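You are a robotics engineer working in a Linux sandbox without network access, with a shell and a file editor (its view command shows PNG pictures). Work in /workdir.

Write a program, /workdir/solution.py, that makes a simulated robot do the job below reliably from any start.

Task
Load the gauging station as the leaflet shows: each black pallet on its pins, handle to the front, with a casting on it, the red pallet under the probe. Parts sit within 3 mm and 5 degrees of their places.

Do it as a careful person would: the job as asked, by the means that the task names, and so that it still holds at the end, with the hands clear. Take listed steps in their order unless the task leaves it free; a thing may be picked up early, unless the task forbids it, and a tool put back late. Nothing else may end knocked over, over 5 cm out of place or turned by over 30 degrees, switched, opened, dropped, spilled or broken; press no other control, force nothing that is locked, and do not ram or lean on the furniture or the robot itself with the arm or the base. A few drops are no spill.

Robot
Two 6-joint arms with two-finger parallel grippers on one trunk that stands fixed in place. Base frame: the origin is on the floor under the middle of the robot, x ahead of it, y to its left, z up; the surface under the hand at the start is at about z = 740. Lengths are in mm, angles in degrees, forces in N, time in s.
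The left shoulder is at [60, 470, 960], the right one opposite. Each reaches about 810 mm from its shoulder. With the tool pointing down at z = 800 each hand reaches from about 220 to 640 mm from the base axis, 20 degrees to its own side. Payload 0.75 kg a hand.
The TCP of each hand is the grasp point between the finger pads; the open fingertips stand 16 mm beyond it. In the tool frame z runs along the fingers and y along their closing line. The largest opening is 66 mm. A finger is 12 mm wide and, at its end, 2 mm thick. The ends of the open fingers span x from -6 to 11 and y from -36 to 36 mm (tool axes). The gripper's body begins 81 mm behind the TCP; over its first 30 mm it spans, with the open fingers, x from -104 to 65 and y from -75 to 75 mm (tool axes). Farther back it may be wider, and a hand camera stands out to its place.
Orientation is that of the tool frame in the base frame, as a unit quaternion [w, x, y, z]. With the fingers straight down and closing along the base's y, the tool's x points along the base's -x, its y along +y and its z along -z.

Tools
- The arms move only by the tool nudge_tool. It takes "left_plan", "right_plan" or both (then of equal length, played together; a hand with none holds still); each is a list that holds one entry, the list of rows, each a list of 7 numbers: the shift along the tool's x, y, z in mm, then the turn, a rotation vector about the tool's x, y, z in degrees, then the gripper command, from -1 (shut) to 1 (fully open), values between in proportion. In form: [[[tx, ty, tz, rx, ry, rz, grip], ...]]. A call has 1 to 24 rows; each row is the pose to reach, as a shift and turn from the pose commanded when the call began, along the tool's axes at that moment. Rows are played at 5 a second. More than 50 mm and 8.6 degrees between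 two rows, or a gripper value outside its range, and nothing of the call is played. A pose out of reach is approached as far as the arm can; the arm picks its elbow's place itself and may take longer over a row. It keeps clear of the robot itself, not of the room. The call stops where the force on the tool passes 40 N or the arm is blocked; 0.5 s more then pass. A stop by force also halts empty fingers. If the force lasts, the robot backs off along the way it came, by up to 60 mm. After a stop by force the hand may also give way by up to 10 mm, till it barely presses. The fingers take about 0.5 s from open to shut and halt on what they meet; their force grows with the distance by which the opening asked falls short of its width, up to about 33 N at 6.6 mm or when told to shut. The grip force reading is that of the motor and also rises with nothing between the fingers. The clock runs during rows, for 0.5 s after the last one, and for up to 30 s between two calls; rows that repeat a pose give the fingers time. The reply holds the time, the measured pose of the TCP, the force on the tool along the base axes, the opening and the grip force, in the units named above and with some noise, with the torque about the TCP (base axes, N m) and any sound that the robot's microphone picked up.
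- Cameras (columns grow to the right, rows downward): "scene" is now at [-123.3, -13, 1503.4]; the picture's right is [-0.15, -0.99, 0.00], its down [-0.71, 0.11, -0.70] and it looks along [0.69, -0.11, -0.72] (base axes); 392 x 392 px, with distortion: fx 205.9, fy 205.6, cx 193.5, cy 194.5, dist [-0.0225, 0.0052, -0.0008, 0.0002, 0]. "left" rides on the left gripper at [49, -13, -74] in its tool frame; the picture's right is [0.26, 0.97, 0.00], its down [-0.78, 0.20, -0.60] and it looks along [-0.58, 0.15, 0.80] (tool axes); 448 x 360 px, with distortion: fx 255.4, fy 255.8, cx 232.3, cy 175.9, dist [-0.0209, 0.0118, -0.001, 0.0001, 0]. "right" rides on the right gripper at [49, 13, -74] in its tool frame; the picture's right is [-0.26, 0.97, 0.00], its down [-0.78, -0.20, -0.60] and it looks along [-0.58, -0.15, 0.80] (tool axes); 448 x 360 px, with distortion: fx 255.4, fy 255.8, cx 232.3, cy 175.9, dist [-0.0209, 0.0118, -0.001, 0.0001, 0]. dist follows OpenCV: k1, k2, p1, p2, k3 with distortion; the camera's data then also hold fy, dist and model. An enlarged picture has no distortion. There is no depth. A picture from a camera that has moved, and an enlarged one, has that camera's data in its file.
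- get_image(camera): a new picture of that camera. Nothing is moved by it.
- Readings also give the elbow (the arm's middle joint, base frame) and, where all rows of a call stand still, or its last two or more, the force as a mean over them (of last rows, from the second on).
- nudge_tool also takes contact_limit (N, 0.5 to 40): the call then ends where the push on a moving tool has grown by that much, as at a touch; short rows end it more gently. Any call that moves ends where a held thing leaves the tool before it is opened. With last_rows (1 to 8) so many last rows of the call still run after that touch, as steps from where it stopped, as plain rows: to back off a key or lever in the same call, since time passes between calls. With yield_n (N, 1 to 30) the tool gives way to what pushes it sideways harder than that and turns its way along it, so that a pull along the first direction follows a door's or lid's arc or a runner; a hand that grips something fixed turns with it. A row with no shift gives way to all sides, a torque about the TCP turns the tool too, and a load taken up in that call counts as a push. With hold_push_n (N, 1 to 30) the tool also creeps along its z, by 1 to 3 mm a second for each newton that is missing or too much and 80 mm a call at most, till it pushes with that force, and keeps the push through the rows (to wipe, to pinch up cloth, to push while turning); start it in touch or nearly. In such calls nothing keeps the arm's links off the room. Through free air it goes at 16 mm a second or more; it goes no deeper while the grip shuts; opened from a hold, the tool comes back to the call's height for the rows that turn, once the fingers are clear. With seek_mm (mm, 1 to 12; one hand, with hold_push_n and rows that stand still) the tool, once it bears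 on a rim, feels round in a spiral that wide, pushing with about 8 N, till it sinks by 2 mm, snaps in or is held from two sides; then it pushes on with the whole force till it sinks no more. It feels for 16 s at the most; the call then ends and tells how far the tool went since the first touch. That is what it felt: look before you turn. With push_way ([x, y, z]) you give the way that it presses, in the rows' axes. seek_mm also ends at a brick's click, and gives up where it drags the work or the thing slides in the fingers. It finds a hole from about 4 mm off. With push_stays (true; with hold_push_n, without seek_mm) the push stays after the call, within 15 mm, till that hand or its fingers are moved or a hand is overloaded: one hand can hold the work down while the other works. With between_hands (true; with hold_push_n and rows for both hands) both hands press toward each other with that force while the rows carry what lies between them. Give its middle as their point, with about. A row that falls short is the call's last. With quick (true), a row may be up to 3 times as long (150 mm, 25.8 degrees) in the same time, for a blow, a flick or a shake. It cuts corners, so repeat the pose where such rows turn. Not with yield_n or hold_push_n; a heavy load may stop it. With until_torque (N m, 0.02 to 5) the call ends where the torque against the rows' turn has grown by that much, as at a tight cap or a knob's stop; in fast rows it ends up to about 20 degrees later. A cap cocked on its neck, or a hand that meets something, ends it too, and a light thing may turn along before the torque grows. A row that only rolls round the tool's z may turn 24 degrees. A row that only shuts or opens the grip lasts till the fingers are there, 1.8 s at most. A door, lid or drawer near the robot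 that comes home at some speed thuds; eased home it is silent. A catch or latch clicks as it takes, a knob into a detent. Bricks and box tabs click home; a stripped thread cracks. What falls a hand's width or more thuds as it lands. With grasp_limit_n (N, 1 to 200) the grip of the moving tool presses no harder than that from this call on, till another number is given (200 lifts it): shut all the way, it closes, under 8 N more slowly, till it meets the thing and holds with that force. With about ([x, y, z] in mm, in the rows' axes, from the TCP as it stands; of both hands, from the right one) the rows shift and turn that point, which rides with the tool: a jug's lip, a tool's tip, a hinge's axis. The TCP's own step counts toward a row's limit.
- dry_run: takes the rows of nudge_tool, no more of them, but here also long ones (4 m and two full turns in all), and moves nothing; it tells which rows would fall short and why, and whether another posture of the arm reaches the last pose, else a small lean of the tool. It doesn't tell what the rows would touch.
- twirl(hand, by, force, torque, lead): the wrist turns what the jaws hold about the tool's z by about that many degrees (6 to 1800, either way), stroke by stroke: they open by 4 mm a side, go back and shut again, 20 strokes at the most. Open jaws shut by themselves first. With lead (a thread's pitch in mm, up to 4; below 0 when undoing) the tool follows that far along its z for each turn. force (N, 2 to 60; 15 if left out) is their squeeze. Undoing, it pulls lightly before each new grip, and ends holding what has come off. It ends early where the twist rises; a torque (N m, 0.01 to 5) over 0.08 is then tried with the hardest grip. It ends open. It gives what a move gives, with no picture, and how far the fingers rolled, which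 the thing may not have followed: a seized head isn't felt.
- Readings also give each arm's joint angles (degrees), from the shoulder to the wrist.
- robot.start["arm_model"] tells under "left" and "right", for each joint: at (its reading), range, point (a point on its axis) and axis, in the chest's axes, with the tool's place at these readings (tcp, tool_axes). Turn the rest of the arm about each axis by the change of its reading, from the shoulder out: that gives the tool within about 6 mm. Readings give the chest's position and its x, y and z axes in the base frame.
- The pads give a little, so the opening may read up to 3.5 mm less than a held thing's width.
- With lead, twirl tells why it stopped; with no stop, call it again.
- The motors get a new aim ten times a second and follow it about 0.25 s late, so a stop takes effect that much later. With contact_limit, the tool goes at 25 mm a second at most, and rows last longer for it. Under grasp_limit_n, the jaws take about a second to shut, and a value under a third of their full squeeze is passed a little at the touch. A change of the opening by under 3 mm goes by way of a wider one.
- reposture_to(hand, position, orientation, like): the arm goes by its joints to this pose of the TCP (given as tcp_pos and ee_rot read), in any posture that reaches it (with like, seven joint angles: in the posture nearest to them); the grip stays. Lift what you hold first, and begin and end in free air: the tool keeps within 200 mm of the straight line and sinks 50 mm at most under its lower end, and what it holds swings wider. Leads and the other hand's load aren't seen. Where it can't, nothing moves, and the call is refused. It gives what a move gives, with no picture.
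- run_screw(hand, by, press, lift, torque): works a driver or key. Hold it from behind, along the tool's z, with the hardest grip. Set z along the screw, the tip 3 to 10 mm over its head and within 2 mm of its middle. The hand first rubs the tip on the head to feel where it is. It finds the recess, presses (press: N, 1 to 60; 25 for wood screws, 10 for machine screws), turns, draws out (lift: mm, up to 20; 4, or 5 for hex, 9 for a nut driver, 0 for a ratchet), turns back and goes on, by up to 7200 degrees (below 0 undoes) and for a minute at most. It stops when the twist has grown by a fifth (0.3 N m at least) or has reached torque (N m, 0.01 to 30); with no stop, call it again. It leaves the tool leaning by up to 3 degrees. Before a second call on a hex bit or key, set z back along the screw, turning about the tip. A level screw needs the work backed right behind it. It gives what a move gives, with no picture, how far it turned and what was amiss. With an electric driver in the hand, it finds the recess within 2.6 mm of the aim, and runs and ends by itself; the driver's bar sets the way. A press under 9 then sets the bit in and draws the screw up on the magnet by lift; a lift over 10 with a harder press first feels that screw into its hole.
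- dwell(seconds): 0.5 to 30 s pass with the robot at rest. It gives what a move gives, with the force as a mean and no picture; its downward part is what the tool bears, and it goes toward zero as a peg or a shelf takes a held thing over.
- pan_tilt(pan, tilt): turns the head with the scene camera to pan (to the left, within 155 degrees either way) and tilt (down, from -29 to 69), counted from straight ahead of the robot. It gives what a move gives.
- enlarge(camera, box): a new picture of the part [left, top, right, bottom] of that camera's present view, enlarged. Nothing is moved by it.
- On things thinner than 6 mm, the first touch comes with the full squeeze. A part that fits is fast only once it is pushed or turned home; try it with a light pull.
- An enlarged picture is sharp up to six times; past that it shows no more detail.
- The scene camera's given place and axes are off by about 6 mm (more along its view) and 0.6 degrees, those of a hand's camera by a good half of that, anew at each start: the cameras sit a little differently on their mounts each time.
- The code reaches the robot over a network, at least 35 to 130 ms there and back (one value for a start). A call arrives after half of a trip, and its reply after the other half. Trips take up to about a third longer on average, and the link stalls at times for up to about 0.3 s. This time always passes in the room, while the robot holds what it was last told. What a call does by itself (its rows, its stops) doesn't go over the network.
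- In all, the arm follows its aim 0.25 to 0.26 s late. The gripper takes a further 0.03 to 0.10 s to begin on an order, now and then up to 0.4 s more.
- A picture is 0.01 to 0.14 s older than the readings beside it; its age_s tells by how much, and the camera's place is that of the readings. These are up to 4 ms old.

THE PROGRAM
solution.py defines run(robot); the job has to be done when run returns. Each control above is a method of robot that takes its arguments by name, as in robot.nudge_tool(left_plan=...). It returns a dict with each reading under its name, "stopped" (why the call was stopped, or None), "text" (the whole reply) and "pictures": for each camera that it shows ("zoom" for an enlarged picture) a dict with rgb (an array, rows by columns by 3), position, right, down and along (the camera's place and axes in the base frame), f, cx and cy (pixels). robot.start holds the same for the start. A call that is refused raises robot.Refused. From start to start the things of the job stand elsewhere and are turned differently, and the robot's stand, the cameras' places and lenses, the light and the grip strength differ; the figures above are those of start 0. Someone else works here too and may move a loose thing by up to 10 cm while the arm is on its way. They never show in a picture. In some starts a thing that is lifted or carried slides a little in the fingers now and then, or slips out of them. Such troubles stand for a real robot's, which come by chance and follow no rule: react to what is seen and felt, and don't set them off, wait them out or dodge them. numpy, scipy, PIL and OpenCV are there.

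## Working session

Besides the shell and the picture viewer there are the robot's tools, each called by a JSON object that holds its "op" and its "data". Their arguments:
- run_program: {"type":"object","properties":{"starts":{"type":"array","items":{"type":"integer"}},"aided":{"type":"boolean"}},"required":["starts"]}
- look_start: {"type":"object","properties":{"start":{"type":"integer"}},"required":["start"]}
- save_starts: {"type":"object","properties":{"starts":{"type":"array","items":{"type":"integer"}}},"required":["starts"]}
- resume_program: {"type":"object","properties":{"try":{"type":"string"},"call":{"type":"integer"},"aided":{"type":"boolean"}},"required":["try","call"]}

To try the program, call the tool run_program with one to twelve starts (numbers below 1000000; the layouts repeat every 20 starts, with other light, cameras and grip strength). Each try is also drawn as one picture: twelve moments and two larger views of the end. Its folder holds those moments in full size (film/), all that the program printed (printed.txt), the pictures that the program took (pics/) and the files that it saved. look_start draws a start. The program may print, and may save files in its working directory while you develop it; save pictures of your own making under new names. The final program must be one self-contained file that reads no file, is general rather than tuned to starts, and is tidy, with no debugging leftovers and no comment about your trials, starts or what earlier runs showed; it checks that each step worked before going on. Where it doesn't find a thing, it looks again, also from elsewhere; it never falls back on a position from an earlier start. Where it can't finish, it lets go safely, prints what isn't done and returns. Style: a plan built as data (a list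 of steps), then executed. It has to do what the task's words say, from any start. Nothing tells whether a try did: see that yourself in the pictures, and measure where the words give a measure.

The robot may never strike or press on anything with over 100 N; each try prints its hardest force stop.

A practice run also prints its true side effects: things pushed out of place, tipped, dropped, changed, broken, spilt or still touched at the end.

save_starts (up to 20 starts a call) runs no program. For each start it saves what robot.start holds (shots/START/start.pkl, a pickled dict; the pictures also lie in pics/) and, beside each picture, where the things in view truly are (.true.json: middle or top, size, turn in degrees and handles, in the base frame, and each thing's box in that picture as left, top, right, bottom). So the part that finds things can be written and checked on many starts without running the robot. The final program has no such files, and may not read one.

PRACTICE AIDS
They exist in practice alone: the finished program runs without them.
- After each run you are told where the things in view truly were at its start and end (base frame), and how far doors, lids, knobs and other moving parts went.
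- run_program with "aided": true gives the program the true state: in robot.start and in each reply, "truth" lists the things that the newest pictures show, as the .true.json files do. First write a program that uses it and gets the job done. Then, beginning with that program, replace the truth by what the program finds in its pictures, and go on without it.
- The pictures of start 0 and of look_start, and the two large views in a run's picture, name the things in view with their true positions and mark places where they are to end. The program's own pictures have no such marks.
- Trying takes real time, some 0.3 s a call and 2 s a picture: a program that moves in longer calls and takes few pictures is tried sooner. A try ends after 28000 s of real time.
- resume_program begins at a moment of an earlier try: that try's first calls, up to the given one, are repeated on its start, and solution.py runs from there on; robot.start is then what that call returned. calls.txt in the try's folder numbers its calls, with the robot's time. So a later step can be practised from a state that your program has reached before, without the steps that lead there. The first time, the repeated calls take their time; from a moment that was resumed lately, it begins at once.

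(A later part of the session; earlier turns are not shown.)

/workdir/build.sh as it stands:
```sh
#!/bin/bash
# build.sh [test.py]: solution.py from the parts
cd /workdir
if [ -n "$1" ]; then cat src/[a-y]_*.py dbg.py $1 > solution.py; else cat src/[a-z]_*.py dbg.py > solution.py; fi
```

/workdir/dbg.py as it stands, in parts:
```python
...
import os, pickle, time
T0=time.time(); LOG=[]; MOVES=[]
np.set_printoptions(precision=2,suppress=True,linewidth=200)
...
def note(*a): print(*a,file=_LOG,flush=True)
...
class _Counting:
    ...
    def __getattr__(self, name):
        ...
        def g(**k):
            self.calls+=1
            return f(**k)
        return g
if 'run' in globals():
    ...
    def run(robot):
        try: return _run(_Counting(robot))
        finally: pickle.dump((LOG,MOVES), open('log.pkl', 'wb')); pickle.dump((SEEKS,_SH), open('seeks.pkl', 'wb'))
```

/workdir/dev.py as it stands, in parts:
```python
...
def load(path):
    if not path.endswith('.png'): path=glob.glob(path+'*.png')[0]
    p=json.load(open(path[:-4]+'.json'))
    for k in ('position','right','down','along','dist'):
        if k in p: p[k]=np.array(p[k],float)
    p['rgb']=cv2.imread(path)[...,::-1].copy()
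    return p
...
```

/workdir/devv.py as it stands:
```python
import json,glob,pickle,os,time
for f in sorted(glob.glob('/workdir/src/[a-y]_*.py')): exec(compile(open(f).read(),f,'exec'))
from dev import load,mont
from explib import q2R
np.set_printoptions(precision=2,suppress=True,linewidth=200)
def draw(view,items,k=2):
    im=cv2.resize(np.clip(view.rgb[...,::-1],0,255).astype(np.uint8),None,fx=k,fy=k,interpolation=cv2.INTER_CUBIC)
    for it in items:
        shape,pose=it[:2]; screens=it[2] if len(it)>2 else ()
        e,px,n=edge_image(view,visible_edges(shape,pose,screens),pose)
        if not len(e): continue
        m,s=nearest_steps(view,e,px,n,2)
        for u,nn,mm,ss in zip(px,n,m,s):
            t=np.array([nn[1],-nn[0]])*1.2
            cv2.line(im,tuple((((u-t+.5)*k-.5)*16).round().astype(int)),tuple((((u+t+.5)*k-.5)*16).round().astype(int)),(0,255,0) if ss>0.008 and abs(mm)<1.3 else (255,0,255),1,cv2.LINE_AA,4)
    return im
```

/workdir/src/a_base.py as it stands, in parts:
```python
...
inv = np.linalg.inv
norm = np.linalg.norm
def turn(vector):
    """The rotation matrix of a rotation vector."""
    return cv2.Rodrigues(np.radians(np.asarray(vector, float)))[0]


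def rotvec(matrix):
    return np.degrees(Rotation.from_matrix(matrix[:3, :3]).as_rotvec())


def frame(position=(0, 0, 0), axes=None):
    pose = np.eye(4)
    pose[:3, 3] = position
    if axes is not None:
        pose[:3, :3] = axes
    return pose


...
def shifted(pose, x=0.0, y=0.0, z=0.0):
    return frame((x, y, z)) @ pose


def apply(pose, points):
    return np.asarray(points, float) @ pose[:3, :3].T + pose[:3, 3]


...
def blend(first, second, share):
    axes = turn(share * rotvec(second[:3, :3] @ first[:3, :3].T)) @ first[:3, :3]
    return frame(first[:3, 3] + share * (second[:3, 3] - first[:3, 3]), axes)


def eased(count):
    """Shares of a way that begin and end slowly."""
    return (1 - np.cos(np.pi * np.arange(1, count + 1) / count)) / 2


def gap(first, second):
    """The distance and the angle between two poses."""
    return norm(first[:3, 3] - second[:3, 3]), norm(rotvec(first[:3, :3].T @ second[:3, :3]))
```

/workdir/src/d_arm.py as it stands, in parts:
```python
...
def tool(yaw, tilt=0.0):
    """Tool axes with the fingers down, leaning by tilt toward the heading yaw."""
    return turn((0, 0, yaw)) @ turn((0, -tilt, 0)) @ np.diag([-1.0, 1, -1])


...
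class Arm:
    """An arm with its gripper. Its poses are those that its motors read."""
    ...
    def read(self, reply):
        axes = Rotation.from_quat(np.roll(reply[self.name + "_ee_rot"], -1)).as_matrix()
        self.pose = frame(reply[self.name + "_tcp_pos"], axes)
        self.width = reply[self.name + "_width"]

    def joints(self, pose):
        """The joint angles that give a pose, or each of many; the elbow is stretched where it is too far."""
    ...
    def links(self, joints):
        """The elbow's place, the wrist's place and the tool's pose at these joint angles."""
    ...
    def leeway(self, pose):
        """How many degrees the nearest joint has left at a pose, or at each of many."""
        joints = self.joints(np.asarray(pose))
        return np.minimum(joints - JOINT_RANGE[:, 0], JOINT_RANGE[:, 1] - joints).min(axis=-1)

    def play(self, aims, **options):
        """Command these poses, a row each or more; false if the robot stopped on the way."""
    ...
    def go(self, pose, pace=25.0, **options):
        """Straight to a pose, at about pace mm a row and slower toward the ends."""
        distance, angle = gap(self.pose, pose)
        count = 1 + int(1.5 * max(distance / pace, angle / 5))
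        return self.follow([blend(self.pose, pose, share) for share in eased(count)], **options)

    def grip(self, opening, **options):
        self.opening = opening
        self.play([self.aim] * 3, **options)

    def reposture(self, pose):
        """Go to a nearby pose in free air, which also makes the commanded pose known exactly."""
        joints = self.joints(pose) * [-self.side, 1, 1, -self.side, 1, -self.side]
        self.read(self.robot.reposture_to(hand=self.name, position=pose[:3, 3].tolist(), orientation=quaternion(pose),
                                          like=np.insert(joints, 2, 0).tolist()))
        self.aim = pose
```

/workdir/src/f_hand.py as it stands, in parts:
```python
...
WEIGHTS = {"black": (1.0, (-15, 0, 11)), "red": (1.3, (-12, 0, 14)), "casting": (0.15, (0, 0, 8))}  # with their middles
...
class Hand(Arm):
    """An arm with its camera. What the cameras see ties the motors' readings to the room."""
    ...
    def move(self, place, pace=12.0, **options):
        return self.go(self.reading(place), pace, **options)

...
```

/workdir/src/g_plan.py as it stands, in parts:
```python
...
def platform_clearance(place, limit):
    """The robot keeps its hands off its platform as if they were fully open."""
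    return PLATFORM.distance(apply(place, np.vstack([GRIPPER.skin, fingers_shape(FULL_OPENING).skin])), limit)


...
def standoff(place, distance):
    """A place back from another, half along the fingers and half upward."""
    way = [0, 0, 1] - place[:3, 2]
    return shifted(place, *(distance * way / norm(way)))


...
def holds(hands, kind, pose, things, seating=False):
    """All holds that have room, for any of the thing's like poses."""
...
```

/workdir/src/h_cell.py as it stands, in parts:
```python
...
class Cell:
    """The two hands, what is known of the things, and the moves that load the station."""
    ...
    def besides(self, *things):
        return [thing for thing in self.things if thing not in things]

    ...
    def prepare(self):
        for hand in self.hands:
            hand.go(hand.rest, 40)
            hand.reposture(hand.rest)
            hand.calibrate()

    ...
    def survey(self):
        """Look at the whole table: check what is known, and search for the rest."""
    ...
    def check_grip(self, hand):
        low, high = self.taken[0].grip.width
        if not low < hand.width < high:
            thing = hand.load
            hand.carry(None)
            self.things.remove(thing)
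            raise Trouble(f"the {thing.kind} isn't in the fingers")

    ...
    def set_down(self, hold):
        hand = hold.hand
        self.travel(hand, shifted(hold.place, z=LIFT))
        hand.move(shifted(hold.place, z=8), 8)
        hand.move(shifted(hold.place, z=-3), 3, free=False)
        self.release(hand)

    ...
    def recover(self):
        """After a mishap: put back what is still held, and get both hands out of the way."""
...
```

View /workdir/view/m.png

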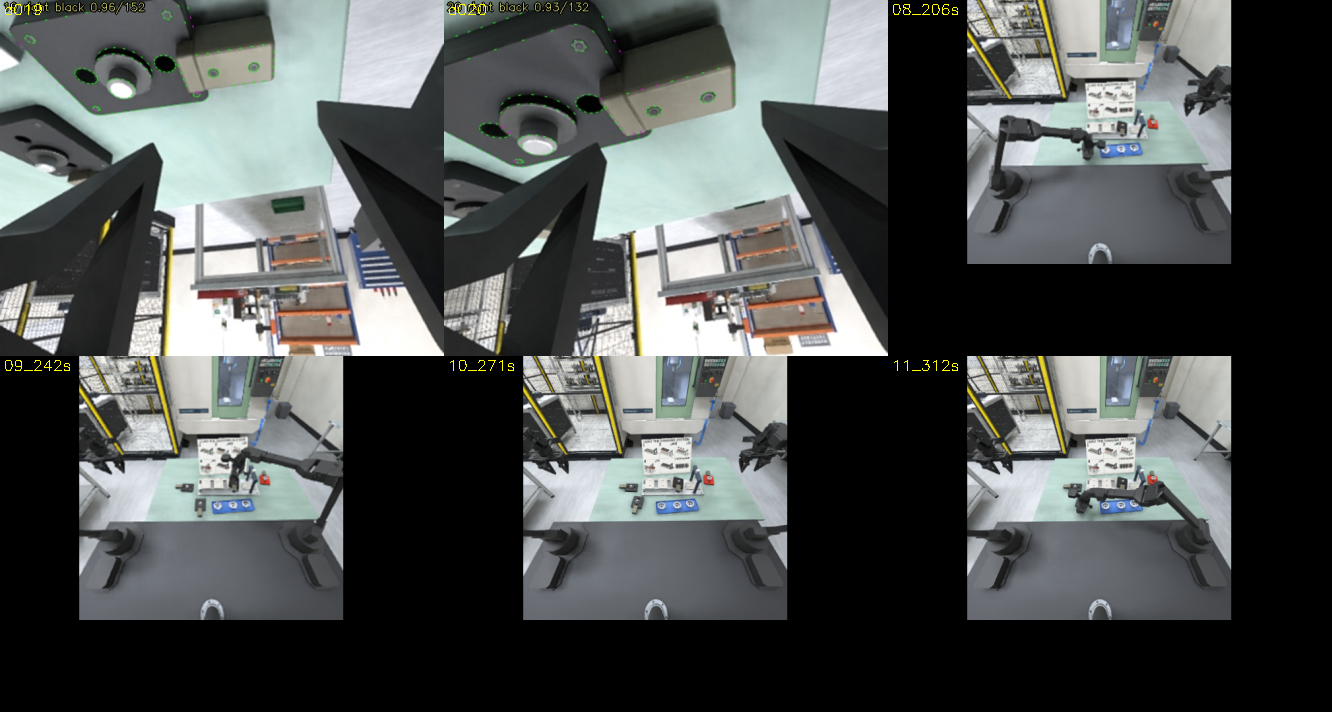

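```bash
cd /workdir; cat t35.py | head -30; python3 - <<'E'
p='dbg.py'; s=open(p).read()
s=s.replace("""            return f(**k)
""","""            r=f(**k); CALLS.append((self.calls,name,k,{a:b for a,b in r.items() if a!='pictures'}))
            if r.get('stopped') or 'as far as the arm can' in r['text']: note('STOP call',self.calls,r['text'][:420].replace('\\n',' | '))
            return r
""").replace("LOG=[]; MOVES=[]","LOG=[]; MOVES=[]; CALLS=[]").replace("finally: pickle","finally: pickle.dump(CALLS, open('calls.pkl', 'wb')); pickle.dump(CALLS[:0], open('none.pkl', 'wb')) if 0 else 0; pickle")
s=s.replace("pickle.dump(CALLS[:0], open('none.pkl', 'wb')) if 0 else 0; ","")
open(p,'w').write(s)
E
cat > t36.py <<'E'

def run(robot):
    robot=_Counting(robot)
    a=Arm(robot,'right'); a.opening=0
    print(a.pose[:3,3],a.joints(a.pose),a.width)
    def up(dz,n):
        v=a.pose[:3,:3].T@[0,0,dz]
        r=robot.nudge_tool(right_plan=[[[*(v*(k+1)/n),0,0,0,-1] for k in range(n)]]); a.read(r)
        print(dz,n,a.pose[:3,3],a.joints(a.pose),r['right_force'],r['stopped'])
        return r
    for i in range(12):
        r=up(10,2)
        if r['stopped']: print(r['text']); break
E
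./build.sh t36.py
```

```text
def run(robot):
    robot.enlarge(camera='left',box=[170,10,310,122])
    robot.enlarge(camera='left',box=[280,120,400,260])
    robot.get_image(camera='right')
    robot.enlarge(camera='right',box=[130,30,330,190])
```

{"op": "resume_program", "data": {"try": "038_start22", "call": 132}}

```text
start 22: the program ran to its end; ended at 310 s after 7 calls; force stops 0; side effects: pl pallet is still touched; picture: runs/039_start22/film.png
truly, at the start (base frame, mm): small pallet middle [321.0, 175.0, 757.0], turned 176.0 degrees; small casting middle [325.0, -50.0, 754.0], turned -148.0 degrees; small pallet middle [510.0, 210.0, 757.0], turned 176.0 degrees; small casting middle [329.0, -160.0, 754.0], turned -52.0 degrees; small pallet middle [360.0, -468.0, 757.0], turned 29.0 degrees; small casting middle [340.0, -254.0, 754.0], turned -35.0 degrees; small master pallet middle [607.0, -471.0, 759.0], turned 80.0 degrees; casting tray middle [329.0, -160.0, 747.0], turned -86.0 degrees
truly, at the end (base frame, mm): small pallet middle [337.0, 114.0, 758.0], turned -100.0 degrees; small casting middle [325.0, -50.0, 754.0], turned -148.0 degrees; small pallet middle [510.0, 210.0, 757.0], turned 176.0 degrees; small casting middle [329.0, -160.0, 754.0], turned -52.0 degrees; small pallet middle [375.0, -452.0, 757.0], turned 22.0 degrees; small casting middle [340.0, -254.0, 754.0], turned -35.0 degrees; small master pallet middle [607.0, -471.0, 759.0], turned 80.0 degrees; casting tray middle [329.0, -160.0, 747.0], turned -86.0 degrees
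[303.4 131.1 782.8] [ 65.28  54.63  61.39  15.4   34.82 -18.13] 58.4
10 2 [303.1 130.1 782.7] [ 65.25  54.62  61.27  15.29  35.37 -18.27] [1.6, 5.1, 0.6] None
10 2 [301.1 127.  783.1] [ 65.29  54.26  61.57  14.96  36.39 -18.1 ] [4.3, 7.9, -3.4] None
10 2 [299.3 124.7 785.1] [ 65.26  53.88  61.66  15.02  37.57 -17.69] [2.8, 5.9, -7.7] None
10 2 [298.4 122.  785.4] [ 65.22  53.67  61.72  14.73  38.57 -17.68] [3.3, 7.9, -7.5] None
10 2 [297.8 119.8 785.4] [ 65.23  53.5   61.82  14.31  39.25 -17.51] [4.6, 11.1, -7.4] None
10 2 [296.8 117.6 785.5] [ 65.25  53.37  61.83  13.94  40.12 -17.43] [6.2, 14.4, -8.4] None
10 2 [295.9 115.  784.8] [ 65.23  53.39  61.61  13.54  41.31 -17.32] [-2.5, -4.5, -1.1] stopped in row 2 (right hand): the arm was blocked; the commanded pose is now the measured one
clock: 309.5
left_tcp_pos: [330.0, 480.0, 1095.9]
left_ee_rot: [-0.007, 0.001, 1.0, 0.001]
left_force: [0.8, -0.7, 0.3]
left_ft_torque: [-0.02, 0.02, -0.03]
left_width: 65.9
left_finger_force: 0.1
left_joint angles: [-2.0, -16.0, 0.0, 100.1, -0.2, 96.7, -2.1]
left_elbow: [37.0, 470.0, 1264.0]
right_tcp_pos: [295.9, 115.0, 784.8]
right_ee_rot: [0.148, -0.588, 0.777, 0.169]
right_force: [-2.5, -4.5, -1.1]
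right_ft_torque: [0.15, -0.18, -0.09]
right_width: 58.1
right_finger_force: 26.9
right_joint angles: [65.2, 53.3, 0.0, 61.7, 13.6, 41.3, -17.5]
right_elbow: [173.5, -214.5, 1092.0]
right joints allow a turn about the tool's z of: [190.0, -150.0]
chest position: [-0.0, 0.1, 960.0]
chest axes: [[1.0, 0.0, 0.0], [0.0, 1.0, 0.0], [0.0, 0.0, 1.0]]
head pan, tilt: [-0.1, 49.9]
stops so far: 1
stopped in row 2 (right hand): the arm was blocked; the commanded pose is now the measured one
```

```bash
cd /workdir; cat > g14.py <<'E'
from devv import *
class R: pass
def arm(name):
    a=Arm.__new__(Arm); a.side=1 if name=='left' else -1; a.shoulder=np.array([60.,470*a.side,960]); return a
rows=[]
for f in sorted(glob.glob('runs/03[4-8]*/log.pkl')):
    L=pickle.load(open(f,'rb'))
    if not isinstance(L,tuple): continue
    for name,kind,hold,cmd,way,q,at in L[1]:
        a=arm(name); e,w,p=a.links(q); u=np.array([np.cos(np.radians(q[0])),np.sin(np.radians(q[0])),0])
        if way[1]<0:
            ld=(apply(p@hold,WEIGHTS[kind][1])-a.shoulder)@u if kind else 0
            rows.append((f[5:16],name,str(kind),round((w-a.shoulder)@u),round((p[:3,3]-a.shoulder)@u),round(ld),round(q[1]-cmd[1],2),round(q[1]-at[1],2)))
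for k in ('black','red','casting','None'):
    for r in sorted([r for r in rows if r[2]==k],key=lambda r:-r[4])[:14 if k=='black' else 5]: print(r)
print([r[3:] for r in rows if 'start22' in r[0] and r[1]=='right'])
E
python3 g14.py
```

```text
('035_start6/', 'right', 'black', 533, 620, 661, np.float64(6.37), np.float64(1.07))
('038_start24', 'left', 'black', 532, 619, 663, np.float64(3.68), np.float64(-0.88))
('038_start24', 'left', 'black', 510, 611, 659, np.float64(3.77), np.float64(-0.05))
('037_start20', 'right', 'black', 508, 599, 630, np.float64(4.04), np.float64(-0.25))
('037_start20', 'left', 'black', 543, 597, 646, np.float64(3.9), np.float64(-0.46))
('038_start27', 'left', 'black', 527, 586, 623, np.float64(4.25), np.float64(-0.38))
('037_start20', 'right', 'black', 524, 579, 630, np.float64(4.1), np.float64(0.22))
('037_start20', 'right', 'black', 522, 579, 631, np.float64(3.99), np.float64(-0.07))
('037_start20', 'right', 'black', 522, 577, 629, np.float64(4.14), np.float64(0.1))
('037_start20', 'right', 'black', 518, 575, 627, np.float64(3.94), np.float64(-0.15))
('037_start26', 'left', 'black', 530, 571, 620, np.float64(4.04), np.float64(-0.26))
('037_start26', 'left', 'black', 530, 570, 620, np.float64(4.0), np.float64(0.06))
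('037_start26', 'left', 'black', 531, 570, 619, np.float64(3.84), np.float64(-0.51))
('035_start6/', 'left', 'black', 532, 569, 618, np.float64(3.71), np.float64(-0.75))
('038_start24', 'right', 'red', 377, 420, 466, np.float64(3.05), np.float64(0.01))
('038_start24', 'right', 'red', 375, 419, 466, np.float64(3.13), np.float64(0.07))
('038_start24', 'right', 'red', 375, 419, 466, np.float64(3.05), np.float64(-0.17))
('038_start24', 'right', 'red', 412, 402, 389, np.float64(3.04), np.float64(0.13))
('038_start24', 'right', 'red', 415, 402, 390, np.float64(3.17), np.float64(0.33))
('035_start6/', 'right', 'casting', 550, 679, 684, np.float64(3.41), np.float64(-0.27))
('035_start6/', 'right', 'casting', 547, 672, 677, np.float64(3.1), np.float64(-0.81))
('035_start6/', 'right', 'casting', 545, 669, 674, np.float64(3.26), np.float64(-0.47))
('037_start26', 'right', 'casting', 564, 660, 662, np.float64(3.38), np.float64(0.69))
('037_start26', 'right', 'casting', 540, 660, 665, np.float64(3.32), np.float64(-0.31))
('038_start27', 'left', 'None', 554, 680, 0, np.float64(3.24), np.float64(-0.21))
('038_start27', 'left', 'None', 553, 680, 0, np.float64(3.02), np.float64(-0.24))
('038_start24', 'left', 'None', 550, 676, 0, np.float64(2.7), np.float64(-0.04))
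('038_start24', 'left', 'None', 548, 675, 0, np.float64(2.92), np.float64(0.19))
('038_start24', 'left', 'None', 548, 674, 0, np.float64(2.84), np.float64(0.1))
[(327, 327, 297, np.float64(2.51), np.float64(0.32)), (309, 319, 0, np.float64(1.5), np.float64(-0.39)), (267, 270, 0, np.float64(0.87), np.float64(-0.71)), (336, 336, 310, np.float64(2.44), np.float64(0.24)), (480, 485, 527, np.float64(3.57), np.float64(-0.04)), (478, 488, 0, np.float64(1.49), np.float64(-1.03)), (272, 270, 0, np.float64(0.62), np.float64(-0.28)), (506, 565, 0, np.float64(2.64), np.float64(1.48)), (286, 273, 0, np.float64(1.52), np.float64(-0.02))]
```

```bash
cd /workdir; cat > t36.py <<'E'

def run(robot):
    robot=_Counting(robot)
    a=Arm(robot,'right'); a.opening=0
    def show(t):
        q=a.joints(a.pose); e,w,p=a.links(q); u=np.array([np.cos(np.radians(q[0])),np.sin(np.radians(q[0])),0])
        print(t,'z',a.pose[2,3].round(1),'x',[round((v-a.shoulder)@u) for v in (e,w,p[:3,3])],'lag',(q-a.joints(a.aim))[1:3], CALLS[-1][3]['right_force'])
    a.reposture(shifted(a.pose,z=5)) if 0 else 0
    p0=a.pose.copy(); u=(a.shoulder-p0[:3,3])*[1,1,0]; u/=norm(u); u=turn((0,0,-25))@u
    a.aim=shifted(p0,z=15)
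    for i in range(9):
        ok=a.play([shifted(p0,*(u*10*i+[0,0,65]))]*4); show(i)
        if not ok: break
E
./build.sh t36.py
```

```text
(no output)
```

{"op": "resume_program", "data": {"try": "038_start22", "call": 132}}

```text
start 22: the program ran to its end; ended at 315 s after 9 calls; force stops 0; side effects: pl pallet is still touched; picture: runs/040_start22/film.png
truly, at the start (base frame, mm): small pallet middle [321.0, 175.0, 757.0], turned 176.0 degrees; small casting middle [325.0, -50.0, 754.0], turned -148.0 degrees; small pallet middle [510.0, 210.0, 757.0], turned 176.0 degrees; small casting middle [329.0, -160.0, 754.0], turned -52.0 degrees; small pallet middle [360.0, -468.0, 757.0], turned 29.0 degrees; small casting middle [340.0, -254.0, 754.0], turned -35.0 degrees; small master pallet middle [607.0, -471.0, 759.0], turned 80.0 degrees; casting tray middle [329.0, -160.0, 747.0], turned -86.0 degrees
truly, at the end (base frame, mm): small pallet middle [283.0, 63.0, 759.0], turned -100.0 degrees; small casting middle [325.0, -50.0, 754.0], turned -148.0 degrees; small pallet middle [510.0, 210.0, 757.0], turned 176.0 degrees; small casting middle [329.0, -160.0, 754.0], turned -52.0 degrees; small pallet middle [375.0, -452.0, 757.0], turned 22.0 degrees; small casting middle [340.0, -254.0, 754.0], turned -35.0 degrees; small master pallet middle [607.0, -471.0, 759.0], turned 80.0 degrees; casting tray middle [329.0, -160.0, 747.0], turned -86.0 degrees
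0 z 785.9 x [277, 549, 636] lag [5.09 1.43] [5.1, 10.1, -9.0]
1 z 785.8 x [273, 541, 628] lag [5.52 0.74] [8.0, 14.3, -8.9]
2 z 785.8 x [269, 532, 619] lag [5.7  0.52] [7.4, 13.7, -8.2]
3 z 785.7 x [264, 523, 609] lag [5.73 0.67] [6.8, 14.2, -9.7]
4 z 785.6 x [259, 514, 600] lag [5.89 0.55] [6.0, 12.6, -9.5]
5 z 785.8 x [254, 504, 591] lag [5.9  0.71] [5.7, 11.6, -9.5]
6 z 786.0 x [250, 495, 582] lag [5.92 0.81] [5.0, 12.4, -11.2]
7 z 786.1 x [245, 486, 573] lag [6.12 0.59] [5.2, 11.4, -10.6]
8 z 785.9 x [241, 477, 564] lag [6.2  0.66] [4.5, 11.4, -10.9]
```

```bash
cd /workdir; cat > t36.py <<'E'

def run(robot):
    robot=_Counting(robot)
    a=Arm(robot,'right'); a.opening=0
    def show(t):
        q=a.joints(a.pose); e,w,p=a.links(q); u=np.array([np.cos(np.radians(q[0])),np.sin(np.radians(q[0])),0])
        print(t,'z',a.pose[2,3].round(1),'x',[round((v-a.shoulder)@u) for v in (e,w,p[:3,3])],'lag',(q-a.joints(a.aim))[1:3], CALLS[-1][3]['right_force'])
    p0=a.pose.copy(); u=(a.shoulder-p0[:3,3])*[1,1,0]; u/=norm(u); u=turn((0,0,-25))@u
    a.aim=shifted(p0,z=15)
    for i in range(9):
        ok=a.play([shifted(p0,*(u*10*i+[0,0,65]))]*2)
    show('in')
    for z in (70,75,80,90,100,110):
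        ok=a.play([shifted(p0,*(u*80+[0,0,z]))]*3); show(z)
        if not ok: break
    a.play([shifted(p0,*(u*80+[0,0,0]))]*4); show('down')
    a.grip(66); a.grip(66); show('open')
    for z in (10,20,30,40,50,60):
        ok=a.play([shifted(p0,*(u*80+[0,0,z]))]*3); show(z)
E
./build.sh t36.py
```

```text
(no output)
```

{"op": "resume_program", "data": {"try": "038_start22", "call": 132}}

```text
start 22: the program ran to its end; ended at 327 s after 21 calls; force stops 0; side effects: none; picture: runs/041_start22/film.png
truly, at the start (base frame, mm): small pallet middle [321.0, 175.0, 757.0], turned 176.0 degrees; small casting middle [325.0, -50.0, 754.0], turned -148.0 degrees; small pallet middle [510.0, 210.0, 757.0], turned 176.0 degrees; small casting middle [329.0, -160.0, 754.0], turned -52.0 degrees; small pallet middle [360.0, -468.0, 757.0], turned 29.0 degrees; small casting middle [340.0, -254.0, 754.0], turned -35.0 degrees; small master pallet middle [607.0, -471.0, 759.0], turned 80.0 degrees; casting tray middle [329.0, -160.0, 747.0], turned -86.0 degrees
truly, at the end (base frame, mm): small pallet middle [287.0, 79.0, 757.0], turned -100.0 degrees; small casting middle [325.0, -50.0, 754.0], turned -148.0 degrees; small pallet middle [510.0, 210.0, 757.0], turned 176.0 degrees; small casting middle [329.0, -160.0, 754.0], turned -52.0 degrees; small pallet middle [375.0, -452.0, 757.0], turned 22.0 degrees; small casting middle [340.0, -254.0, 754.0], turned -35.0 degrees; small master pallet middle [607.0, -471.0, 759.0], turned 80.0 degrees; casting tray middle [329.0, -160.0, 747.0], turned -86.0 degrees
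in z 786.2 x [241, 478, 564] lag [6.28 0.43] [5.6, 12.4, -11.3]
70 z 786.5 x [241, 477, 564] lag [6.67 0.73] [5.2, 11.7, -11.7]
75 z 786.9 x [240, 478, 562] lag [7.05 0.82] [4.0, 9.3, -13.2]
The right arm was stopped: stopped in row 3 (right hand): the arm was blocked; the commanded pose is now the measured one
80 z 786.6 x [240, 477, 560] lag [0. 0.] [0.7, 1.1, -0.5]
down z 787.9 x [243, 477, 578] lag [-0.38 -0.51] [-0.7, -0.4, 0.6]
open z 788.3 x [243, 477, 579] lag [-0.33 -0.5 ] [-0.3, 0.0, 1.6]
10 z 787.0 x [243, 477, 577] lag [ 0.82 -0.41] [0.7, 0.8, -1.9]
20 z 786.2 x [242, 477, 574] lag [ 1.88 -0.37] [3.0, 1.9, -3.1]
30 z 796.0 x [238, 477, 573] lag [ 1.81 -0.15] [1.1, 2.6, -3.4]
40 z 805.8 x [235, 477, 573] lag [ 1.77 -0.06] [1.2, 2.5, -2.2]
50 z 816.2 x [230, 476, 573] lag [1.65 0.11] [1.1, 3.0, -3.3]
60 z 824.6 x [227, 476, 572] lag [1.63 0.39] [0.2, 0.1, -3.1]
```

```bash
cd /workdir; cat > t36.py <<'E'

def run(robot):
    robot=_Counting(robot)
    a=Arm(robot,'right'); a.opening=0
    def show(t):
        q=a.joints(a.pose); e,w,p=a.links(q); u=np.array([np.cos(np.radians(q[0])),np.sin(np.radians(q[0])),0])
        print(t,'z',a.pose[2,3].round(1),'x',[round((v-a.shoulder)@u) for v in (e,w,p[:3,3])],'lag',(q-a.joints(a.aim))[1:3], CALLS[-1][3]['right_force'],a.width)
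    p0=a.pose.copy()
    a.aim=shifted(p0,z=15)
    for k in range(2):
      for z in (40,55,70):
        ok=a.play([shifted(p0,z=z)]*3); show(z)
      a.play([shifted(p0,z=0)]*4); show('down')
      a.grip(66); a.grip(66); show('open')
      a.grip(0); a.grip(0); show('shut')
E
./build.sh t36.py
```

```text
(no output)
```

{"op": "resume_program", "data": {"try": "038_start22", "call": 132}}

```text
start 22: the program ran to its end; ended at 325 s after 16 calls; force stops 0; side effects: none; picture: runs/042_start22/film.png
truly, at the start (base frame, mm): small pallet middle [321.0, 175.0, 757.0], turned 176.0 degrees; small casting middle [325.0, -50.0, 754.0], turned -148.0 degrees; small pallet middle [510.0, 210.0, 757.0], turned 176.0 degrees; small casting middle [329.0, -160.0, 754.0], turned -52.0 degrees; small pallet middle [360.0, -468.0, 757.0], turned 29.0 degrees; small casting middle [340.0, -254.0, 754.0], turned -35.0 degrees; small master pallet middle [607.0, -471.0, 759.0], turned 80.0 degrees; casting tray middle [329.0, -160.0, 747.0], turned -86.0 degrees
truly, at the end (base frame, mm): small pallet middle [341.0, 123.0, 757.0], turned -100.0 degrees; small casting middle [325.0, -50.0, 754.0], turned -148.0 degrees; small pallet middle [510.0, 210.0, 757.0], turned 176.0 degrees; small casting middle [329.0, -160.0, 754.0], turned -52.0 degrees; small pallet middle [375.0, -452.0, 757.0], turned 22.0 degrees; small casting middle [340.0, -254.0, 754.0], turned -35.0 degrees; small master pallet middle [607.0, -471.0, 759.0], turned 80.0 degrees; casting tray middle [329.0, -160.0, 747.0], turned -86.0 degrees
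40 z 784.8 x [278, 549, 642] lag [3.41 0.53] [2.9, 5.8, -6.3] 58.1
55 z 786.5 x [277, 548, 638] lag [4.3 1.1] [2.7, 4.4, -9.0] 58.2
70 z 787.4 x [277, 550, 635] lag [5.51 1.16] [2.9, 6.8, -10.2] 58.2
down z 785.4 x [279, 549, 652] lag [ 0.03 -0.09] [-1.2, -4.6, 5.0] 57.8
open z 784.1 x [279, 549, 651] lag [ 0.14 -0.07] [-1.8, -2.1, 1.0] 66.1
shut z 784.0 x [280, 549, 652] lag [ 0.23 -0.22] [-2.1, -5.0, 5.6] 57.6
40 z 786.5 x [278, 549, 643] lag [3.43 0.14] [2.2, 3.7, -6.3] 57.6
The right arm was stopped: stopped in row 3 (right hand): the held thing left the tool; the commanded pose is now the measured one
55 z 808.3 x [273, 549, 644] lag [0. 0.] [-0.5, -1.6, -0.6] 0.1
70 z 831.4 x [269, 551, 645] lag [ 2.1  -0.42] [-0.4, -0.4, -2.3] 0.1
down z 796.4 x [277, 550, 652] lag [-0.96 -0.57] [-0.5, -0.1, 2.3] 0.1
open z 794.5 x [277, 549, 651] lag [-0.9  -0.33] [-0.9, -1.8, 1.7] 66.0
shut z 793.4 x [277, 550, 651] lag [-0.8  -0.36] [-2.2, -5.2, 0.5] 0.0
```

```bash
cd /workdir; cat > t36.py <<'E'

def run(robot):
    robot=_Counting(robot)
    a=Arm(robot,'right'); a.opening=0
    def show(t):
        q=a.joints(a.pose); e,w,p=a.links(q); u=np.array([np.cos(np.radians(q[0])),np.sin(np.radians(q[0])),0])
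        print(t,'z',a.pose[2,3].round(1),'x',[round((v-a.shoulder)@u) for v in (e,w,p[:3,3])],'lag',(q-a.joints(a.aim))[1:3], CALLS[-1][3]['right_force'],a.width,CALLS[-1][3]['right_finger_force'])
    R=a.pose[:3,:3].copy()
    a.play([shifted(a.pose,z=100)]*2)
    for r,t in ((400,0),(480,0),(530,0),(570,10),(600,20),(630,25)):
        p=frame(a.shoulder+turn((0,0,-14))@[r,0,-90],turn((0,0,-14))@turn((0,-t,0))@turn((0,0,14))@R)
        if not a.play([blend(a.aim,p,s) for s in eased(8)]+[p]*2): break
        show('low')
        if not a.play([shifted(p,z=z) for z in (20,40,60,75,75,75,75)]): break
        show('up ')
E
./build.sh t36.py
```

```text
(no output)
```

{"op": "resume_program", "data": {"try": "038_start22", "call": 20}}

```text
start 22: the program ran to its end; ended at 74 s after 13 calls; force stops 0; side effects: none; picture: runs/043_start22/film.png
truly, at the start (base frame, mm): small pallet middle [321.0, 175.0, 757.0], turned 176.0 degrees; small casting middle [325.0, -50.0, 754.0], turned -148.0 degrees; small pallet middle [510.0, 210.0, 757.0], turned 176.0 degrees; small casting middle [329.0, -160.0, 754.0], turned -52.0 degrees; small pallet middle [360.0, -468.0, 757.0], turned 29.0 degrees; small casting middle [340.0, -254.0, 754.0], turned -35.0 degrees; small master pallet middle [607.0, -471.0, 759.0], turned 80.0 degrees; casting tray middle [329.0, -160.0, 747.0], turned -86.0 degrees
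truly, at the end (base frame, mm): small pallet middle [321.0, 175.0, 757.0], turned 176.0 degrees; small casting middle [325.0, -50.0, 754.0], turned -148.0 degrees; small pallet middle [510.0, 210.0, 757.0], turned 176.0 degrees; small casting middle [329.0, -160.0, 754.0], turned -52.0 degrees; small pallet middle [365.0, -476.0, 757.0], turned 36.0 degrees; small casting middle [340.0, -254.0, 754.0], turned -35.0 degrees; small master pallet middle [607.0, -471.0, 759.0], turned 80.0 degrees
The right arm was stopped: stopped in row 4 (right hand): the held thing left the tool; the commanded pose is now the measured one
low z 872.7 x [145, 400, 399] lag [-0.45  0.11] [-3.8, 1.1, 0.8] 0.1 22.1
up  z 931.3 x [125, 405, 398] lag [1.57 0.57] [0.6, 0.5, -1.9] 0.1 22.0
low z 871.7 x [203, 479, 477] lag [-0.59  0.67] [-4.0, 0.3, 1.0] 0.1 21.6
up  z 927.0 x [195, 487, 478] lag [1.94 0.35] [-0.1, 0.1, -2.6] 0.1 21.4
low z 871.7 x [240, 530, 527] lag [-0.49  0.56] [-6.3, 2.0, -0.2] 0.1 21.9
up  z 923.1 x [240, 538, 529] lag [ 2.39 -0.03] [-0.3, -0.1, -3.4] 0.1 21.8
low z 873.1 x [246, 537, 570] lag [-0.17 -0.28] [1.4, 0.0, 1.5] 0.1 22.1
up  z 920.9 x [245, 544, 568] lag [2.37 0.1 ] [-0.2, -0.5, -2.3] 0.1 21.7
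low z 875.3 x [245, 534, 602] lag [-0.15 -0.71] [0.9, 0.2, 1.6] 0.1 22.4
up  z 918.3 x [242, 540, 598] lag [2.45 0.18] [1.3, 0.5, -2.7] 0.1 21.8
low z 875.7 x [255, 546, 630] lag [-0.47 -0.16] [0.3, -0.6, 2.0] 0.1 21.9
up  z 916.2 x [254, 553, 627] lag [2.36 0.46] [-0.1, -0.5, -2.7] 0.1 22.0
```

```bash
cd /workdir; cat > t37.py <<'E'

def run(robot):
    robot=_Counting(robot)
    cell=Cell(robot); cell.prepare()
    for rep in range(5):
        cell.survey()
        thing=min([t for t in cell.things if t.kind=='black'],key=lambda t:t.pose[1,3])
        hand=cell.hands[1]
        hs=[h for h in holds([hand],'black',thing.pose,cell.besides(thing)) if h.grip.pose[0,3]<-60 and abs(h.grip.pose[0,2])<.01]
        take=max(hs,key=lambda h:h.score)
        try:
            cell.take(thing,take)
            out=[]
            for i in range(14):
                r=robot.get_image(camera='scene')
                t=min([t for t in r['truth'] if t['name']=='small pallet'],key=lambda t:t['centre'][1])
                c=CALLS[-2][3]
                out.append(f"{c['clock']:.0f}s z{t['centre'][2]-hand.pose[2,3]:.0f} t{t['tilt']} w{hand.width} f{c['right_finger_force']:.0f}")
                if hand.width<50: break
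                if i<6: hand.read(robot.dwell(seconds=2))
                else: hand.move(shifted(hand.place,x=40*(-1)**i,z=10*(-1)**i),20)
            print(rep,' | '.join(out))
            cell.check_grip(hand)
            cell.set_down(take)
        except Trouble as e: print(rep,e)
        cell.recover()
E
./build.sh t37.py
```

```text
(no output)
```

{"op": "run_program", "data": {"starts": [22,21,42], "aided": true}}

```text
start 22: the program ran to its end; ended at 469 s after 291 calls; force stops 0; side effects: none; picture: runs/044_start22/film.png
truly, at the start (base frame, mm): small pallet middle [321.0, 175.0, 757.0], turned 176.0 degrees; small casting middle [325.0, -50.0, 754.0], turned -148.0 degrees; small pallet middle [510.0, 210.0, 757.0], turned 176.0 degrees; small casting middle [329.0, -160.0, 754.0], turned -52.0 degrees; small pallet middle [360.0, -468.0, 757.0], turned 29.0 degrees; small casting middle [340.0, -254.0, 754.0], turned -35.0 degrees; small master pallet middle [607.0, -471.0, 759.0], turned 80.0 degrees; casting tray middle [329.0, -160.0, 747.0], turned -86.0 degrees
truly, at the end (base frame, mm): small pallet middle [321.0, 175.0, 757.0], turned 176.0 degrees; small casting middle [325.0, -50.0, 754.0], turned -148.0 degrees; small pallet middle [510.0, 210.0, 757.0], turned 176.0 degrees; small casting middle [329.0, -160.0, 754.0], turned -52.0 degrees; small pallet middle [365.0, -469.0, 757.0], turned 31.0 degrees; small casting middle [340.0, -254.0, 754.0], turned -35.0 degrees; small master pallet middle [607.0, -471.0, 759.0], turned 80.0 degrees
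0 48s z-19 t1 w57.7 f28 | 51s z-19 t0 w57.7 f28 | 54s z-19 t0 w57.7 f28 | 57s z-19 t0 w57.7 f28 | 59s z-18 t0 w57.7 f28 | 62s z-18 t0 w57.7 f28 | 65s z-18 t0 w57.7 f28 | 67s z-19 t1 w57.7 f28 | 70s z-19 t0 w57.7 f28 | 72s z-19 t0 w57.7 f28 | 75s z-18 t0 w57.7 f28 | 77s z-18 t0 w57.7 f28 | 80s z-18 t1 w57.7 f28 | 82s z-18 t0 w57.7 f28
1 140s z-20 t0 w57.7 f28 | 142s z-19 t0 w57.7 f28 | 145s z-19 t0 w57.7 f28 | 148s z-19 t0 w57.7 f28 | 151s z-19 t0 w57.7 f27 | 154s z-19 t0 w57.7 f27 | 156s z-19 t0 w57.7 f28 | 159s z-19 t1 w57.7 f28 | 161s z-20 t1 w57.7 f28 | 164s z-19 t1 w57.7 f28 | 166s z-19 t0 w57.7 f28 | 168s z-20 t1 w57.7 f28 | 171s z-20 t0 w57.7 f28 | 173s z-19 t0 w57.7 f28
2 230s z-19 t0 w57.6 f28 | 232s z-19 t0 w57.6 f28 | 235s z-19 t0 w57.6 f28 | 238s z-18 t0 w57.6 f28 | 241s z-18 t0 w57.6 f28 | 244s z-19 t0 w57.6 f28 | 246s z-19 t0 w57.6 f28 | 249s z-19 t0 w57.6 f29 | 251s z-19 t0 w57.6 f28 | 254s z-19 t0 w57.6 f28 | 256s z-19 t0 w57.6 f28 | 258s z-18 t0 w57.6 f28 | 261s z-18 t0 w57.6 f28 | 263s z-18 t0 w57.6 f28
3 318s z-25 t1 w57.8 f28 | 321s z-25 t1 w57.8 f28 | 324s z-25 t1 w57.8 f28 | 327s z-25 t1 w57.8 f28 | 329s z-25 t1 w57.8 f28 | 332s z-25 t1 w57.8 f27 | 335s z-25 t1 w57.8 f28 | 337s z-24 t1 w57.8 f28 | 340s z-25 t1 w57.8 f28 | 342s z-25 t1 w57.8 f28 | 345s z-25 t1 w57.8 f28 | 347s z-25 t1 w57.8 f28 | 349s z-25 t2 w57.8 f28 | 352s z-25 t1 w57.8 f28
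4 406s z-20 t0 w57.8 f28 | 408s z-20 t0 w57.8 f28 | 411s z-20 t0 w57.8 f28 | 414s z-20 t0 w57.8 f28 | 417s z-20 t0 w57.8 f28 | 420s z-20 t0 w57.8 f28 | 422s z-20 t0 w57.8 f28 | 425s z-20 t0 w57.8 f28 | 427s z-21 t1 w57.8 f28 | 430s z-20 t1 w57.8 f28 | 432s z-20 t0 w57.8 f28 | 434s z-21 t0 w57.8 f28 | 437s z-20 t1 w57.8 f28 | 439s z-20 t0 w57.8 f28

start 21: the program ran to its end; ended at 432 s after 277 calls; force stops 0; side effects: none; picture: runs/044_start21/film.png
truly, at the start (base frame, mm): small pallet middle [253.0, 131.0, 757.0], turned -163.0 degrees; small casting middle [268.0, -90.0, 754.0], turned -71.0 degrees; small pallet middle [423.0, 218.0, 757.0], turned 152.0 degrees; small casting middle [268.0, -185.0, 754.0], turned -54.0 degrees; small pallet middle [246.0, -444.0, 757.0], turned 1.0 degrees; small casting middle [276.0, -280.0, 754.0], turned -37.0 degrees; small master pallet middle [442.0, -527.0, 759.0], turned 63.0 degrees; casting tray middle [268.0, -185.0, 747.0], turned -88.0 degrees; leaflet middle [681.0, 62.0, 873.0], turned -81.0 degrees
truly, at the end (base frame, mm): small pallet middle [253.0, 131.0, 757.0], turned -163.0 degrees; small casting middle [268.0, -90.0, 754.0], turned -71.0 degrees; small pallet middle [423.0, 218.0, 757.0], turned 152.0 degrees; small casting middle [268.0, -185.0, 754.0], turned -54.0 degrees; small pallet middle [258.0, -460.0, 757.0], turned 2.0 degrees; small casting middle [276.0, -280.0, 754.0], turned -37.0 degrees; small master pallet middle [442.0, -527.0, 759.0], turned 63.0 degrees
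0 49s z-18 t0 w57.7 f32 | 52s z-18 t0 w57.7 f33 | 55s z-18 t0 w57.7 f33 | 58s z-18 t0 w57.7 f33 | 60s z-18 t0 w57.7 f34 | 63s z-18 t0 w57.7 f33 | 66s z-18 t0 w57.7 f33 | 68s z-18 t0 w57.7 f33 | 70s z-18 t0 w57.7 f33 | 73s z-18 t0 w57.7 f33 | 75s z-18 t0 w57.7 f33 | 77s z-18 t0 w57.7 f33 | 80s z-18 t0 w57.7 f33 | 82s z-18 t0 w57.7 f33
1 136s z-18 t0 w57.9 f33 | 139s z-18 t0 w57.9 f32 | 142s z-18 t0 w57.9 f33 | 145s z-18 t0 w57.9 f33 | 147s z-18 t0 w57.9 f33 | 150s z-18 t0 w57.9 f33 | 153s z-18 t0 w57.9 f33 | 155s z-18 t0 w57.9 f33 | 158s z-19 t0 w57.9 f33 | 160s z-18 t0 w57.9 f33 | 163s z-18 t0 w57.9 f33 | 165s z-19 t0 w57.9 f33 | 167s z-18 t0 w57.9 f32 | 170s z-18 t0 w57.9 f33
2 224s z-18 t0 w57.8 f33 | 227s z-18 t0 w57.8 f33 | 230s z-17 t0 w57.8 f33 | 232s z-17 t0 w57.8 f34 | 235s z-18 t0 w57.8 f33 | 238s z-18 t0 w57.8 f33 | 241s z-18 t0 w57.8 f33 | 243s z-18 t0 w57.8 f33 | 246s z-18 t0 w57.8 f33 | 248s z-18 t0 w57.8 f33 | 250s z-18 t0 w57.8 f33 | 253s z-18 t0 w57.8 f33 | 255s z-18 t0 w57.8 f32 | 258s z-18 t0 w57.8 f33
3 312s z-18 t0 w57.9 f33 | 315s z-18 t0 w57.9 f33 | 318s z-18 t0 w57.9 f33 | 320s z-18 t0 w57.9 f32 | 323s z-18 t0 w57.9 f33 | 326s z-18 t0 w57.9 f33 | 328s z-18 t0 w57.9 f33 | 331s z-26 t2 w57.9 f33 | 333s z-25 t2 w57.9 f33 | 335s z-25 t2 w57.9 f33 | 338s z-25 t2 w57.9 f33 | 340s z-25 t2 w57.9 f33 | 342s z-25 t2 w57.9 f33 | 345s z-25 t2 w57.9 f33
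The right arm was stopped: stopped in row 7 (right hand): the held thing left the tool; the commanded pose is now the measured one
4 400s z-18 t0 w58.0 f33 | 402s z-18 t0 w58.0 f32 | 405s z-18 t0 w58.0 f33 | 408s z-18 t0 w58.0 f33 | 410s z-18 t0 w58.0 f33 | 413s z-18 t0 w58.0 f34 | 416s z-18 t0 w58.0 f33 | 418s z-66 t0 w0.2 f26
4 the black isn't in the fingers

start 42: the program ran to its end; ended at 434 s after 291 calls; force stops 0; side effects: none; picture: runs/044_start42/film.png
truly, at the start (base frame, mm): small pallet middle [321.0, 175.0, 757.0], turned 176.0 degrees; small casting middle [325.0, -50.0, 754.0], turned -148.0 degrees; small pallet middle [510.0, 210.0, 757.0], turned 176.0 degrees; small casting middle [329.0, -160.0, 754.0], turned -52.0 degrees; small pallet middle [360.0, -468.0, 757.0], turned 29.0 degrees; small casting middle [340.0, -254.0, 754.0], turned -35.0 degrees; small master pallet middle [607.0, -471.0, 759.0], turned 80.0 degrees; casting tray middle [329.0, -160.0, 747.0], turned -86.0 degrees
truly, at the end (base frame, mm): small pallet middle [321.0, 175.0, 757.0], turned 176.0 degrees; small casting middle [325.0, -50.0, 754.0], turned -148.0 degrees; small pallet middle [510.0, 210.0, 757.0], turned 176.0 degrees; small casting middle [329.0, -160.0, 754.0], turned -52.0 degrees; small pallet middle [361.0, -469.0, 757.0], turned 29.0 degrees; small casting middle [340.0, -254.0, 754.0], turned -35.0 degrees; small master pallet middle [607.0, -471.0, 759.0], turned 80.0 degrees
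0 47s z-20 t1 w57.6 f33 | 49s z-21 t1 w57.6 f34 | 52s z-21 t1 w57.6 f33 | 55s z-20 t1 w57.6 f33 | 57s z-21 t0 w57.6 f33 | 60s z-21 t0 w57.6 f33 | 62s z-21 t0 w57.6 f33 | 65s z-21 t1 w57.6 f32 | 67s z-21 t0 w57.6 f33 | 69s z-21 t1 w57.6 f33 | 71s z-20 t1 w57.6 f33 | 74s z-21 t1 w57.6 f33 | 76s z-21 t1 w57.6 f32 | 78s z-20 t1 w57.6 f33
1 129s z-20 t0 w57.7 f33 | 132s z-21 t0 w57.7 f33 | 134s z-21 t0 w57.7 f33 | 137s z-21 t0 w57.7 f33 | 140s z-20 t0 w57.7 f33 | 142s z-20 t0 w57.7 f33 | 145s z-20 t0 w57.7 f34 | 147s z-20 t0 w57.7 f33 | 149s z-21 t0 w57.7 f33 | 152s z-21 t0 w57.7 f33 | 154s z-20 t0 w57.7 f33 | 156s z-21 t0 w57.7 f33 | 158s z-21 t0 w57.7 f33 | 161s z-21 t1 w57.7 f33
2 210s z-20 t0 w57.8 f33 | 213s z-20 t0 w57.8 f33 | 216s z-20 t0 w57.8 f33 | 218s z-20 t0 w57.8 f34 | 221s z-19 t0 w57.8 f33 | 224s z-19 t0 w57.8 f33 | 226s z-20 t0 w57.8 f33 | 228s z-20 t0 w57.8 f33 | 231s z-19 t0 w57.8 f33 | 233s z-19 t1 w57.8 f33 | 235s z-19 t0 w57.8 f33 | 238s z-20 t0 w57.8 f33 | 240s z-19 t0 w57.8 f33 | 242s z-20 t1 w57.8 f32
3 292s z-18 t0 w57.7 f32 | 295s z-19 t0 w57.7 f33 | 298s z-19 t0 w57.7 f33 | 300s z-19 t0 w57.7 f33 | 303s z-18 t0 w57.7 f33 | 306s z-19 t0 w57.7 f33 | 308s z-19 t0 w57.7 f33 | 310s z-19 t0 w57.7 f33 | 313s z-19 t0 w57.7 f33 | 315s z-19 t0 w57.7 f33 | 317s z-19 t0 w57.7 f33 | 319s z-19 t0 w57.7 f33 | 322s z-18 t0 w57.7 f33 | 324s z-19 t0 w57.7 f33
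4 374s z-20 t0 w57.4 f34 | 377s z-20 t0 w57.4 f33 | 379s z-20 t0 w57.4 f33 | 382s z-20 t0 w57.4 f33 | 385s z-20 t0 w57.4 f32 | 387s z-20 t0 w57.4 f32 | 390s z-20 t0 w57.4 f33 | 392s z-20 t1 w57.4 f33 | 394s z-20 t0 w57.4 f33 | 396s z-20 t0 w57.4 f34 | 399s z-20 t0 w57.4 f33 | 401s z-20 t0 w57.4 f33 | 403s z-20 t0 w57.4 f33 | 406s z-20 t0 w57.4 f33
```

```bash
cd /workdir
cat > t38.py <<'E'

def run(robot):
    hand=Hand(robot,'right'); hand.go(hand.rest,40); hand.reposture(hand.rest)
    rng=np.random.default_rng(1); out=[]
    base=frame((300,-440,900),tool(0)); hand.go(base,30); hand.reposture(base)
    n=0
    while n<260:
        yaw=rng.uniform(-180,180); ax=turn((0,0,yaw))@turn(np.r_[rng.normal(0,14,2),0])@tool(0)
        p=frame((rng.uniform(205,300),rng.uniform(-620,-200),rng.uniform(765,800)),ax)
        c=platform_clearance(p,60)
        if hand.leeway(p)<3 or not -4<c<28 or gap(p,base)[1]>165: continue
        st=inv(hand.aim)@p; up=inv(hand.aim)@standoff(p,60)
        r=robot.dry_run(right_plan=[[[*s[:3,3].tolist(),*rotvec(s).tolist(),1] for s in (up,st)]])
        out.append((p,c,r['text'])); n+=1
    pickle.dump(out,open('dry.pkl','wb'))
    for p,c,t in out[:3]: print(c,t[-400:])
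E
./build.sh t38.py
```

```text
(no output)
```

{"op": "run_program", "data": {"starts": [21]}}

```text
start 21: the program ran to its end; ended at 37 s after 264 calls; force stops 0; side effects: none; picture: runs/045_start21/film.png
truly, at the start (base frame, mm): small pallet middle [253.0, 131.0, 757.0], turned -163.0 degrees; small casting middle [268.0, -90.0, 754.0], turned -71.0 degrees; small pallet middle [423.0, 218.0, 757.0], turned 152.0 degrees; small casting middle [268.0, -185.0, 754.0], turned -54.0 degrees; small pallet middle [246.0, -444.0, 757.0], turned 1.0 degrees; small casting middle [276.0, -280.0, 754.0], turned -37.0 degrees; small master pallet middle [442.0, -527.0, 759.0], turned 63.0 degrees; casting tray middle [268.0, -185.0, 747.0], turned -88.0 degrees; leaflet middle [681.0, 62.0, 873.0], turned -81.0 degrees
truly, at the end (base frame, mm): small pallet middle [253.0, 131.0, 757.0], turned -163.0 degrees; small casting middle [268.0, -90.0, 754.0], turned -71.0 degrees; small pallet middle [423.0, 218.0, 757.0], turned 152.0 degrees; small casting middle [268.0, -185.0, 754.0], turned -54.0 degrees; small pallet middle [246.0, -444.0, 757.0], turned 1.0 degrees; small casting middle [276.0, -280.0, 754.0], turned -37.0 degrees; small master pallet middle [442.0, -527.0, 759.0], turned 63.0 degrees; casting tray middle [268.0, -185.0, 747.0], turned -88.0 degrees; leaflet middle [681.0, 62.0, 873.0], turned -81.0 degrees
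5.487798508777189 every row is in reach
5.221871132346138 right hand would fall short: row 2 (row 2: the arm would meet the robot's body; short by 6.0 mm and 0.0 degrees; no clear posture reaches the last pose from here; it does with the tool turned by [4.0, 14.0, 0.0] degrees about the base axes)
21.364361197286087 every row is in reach
```

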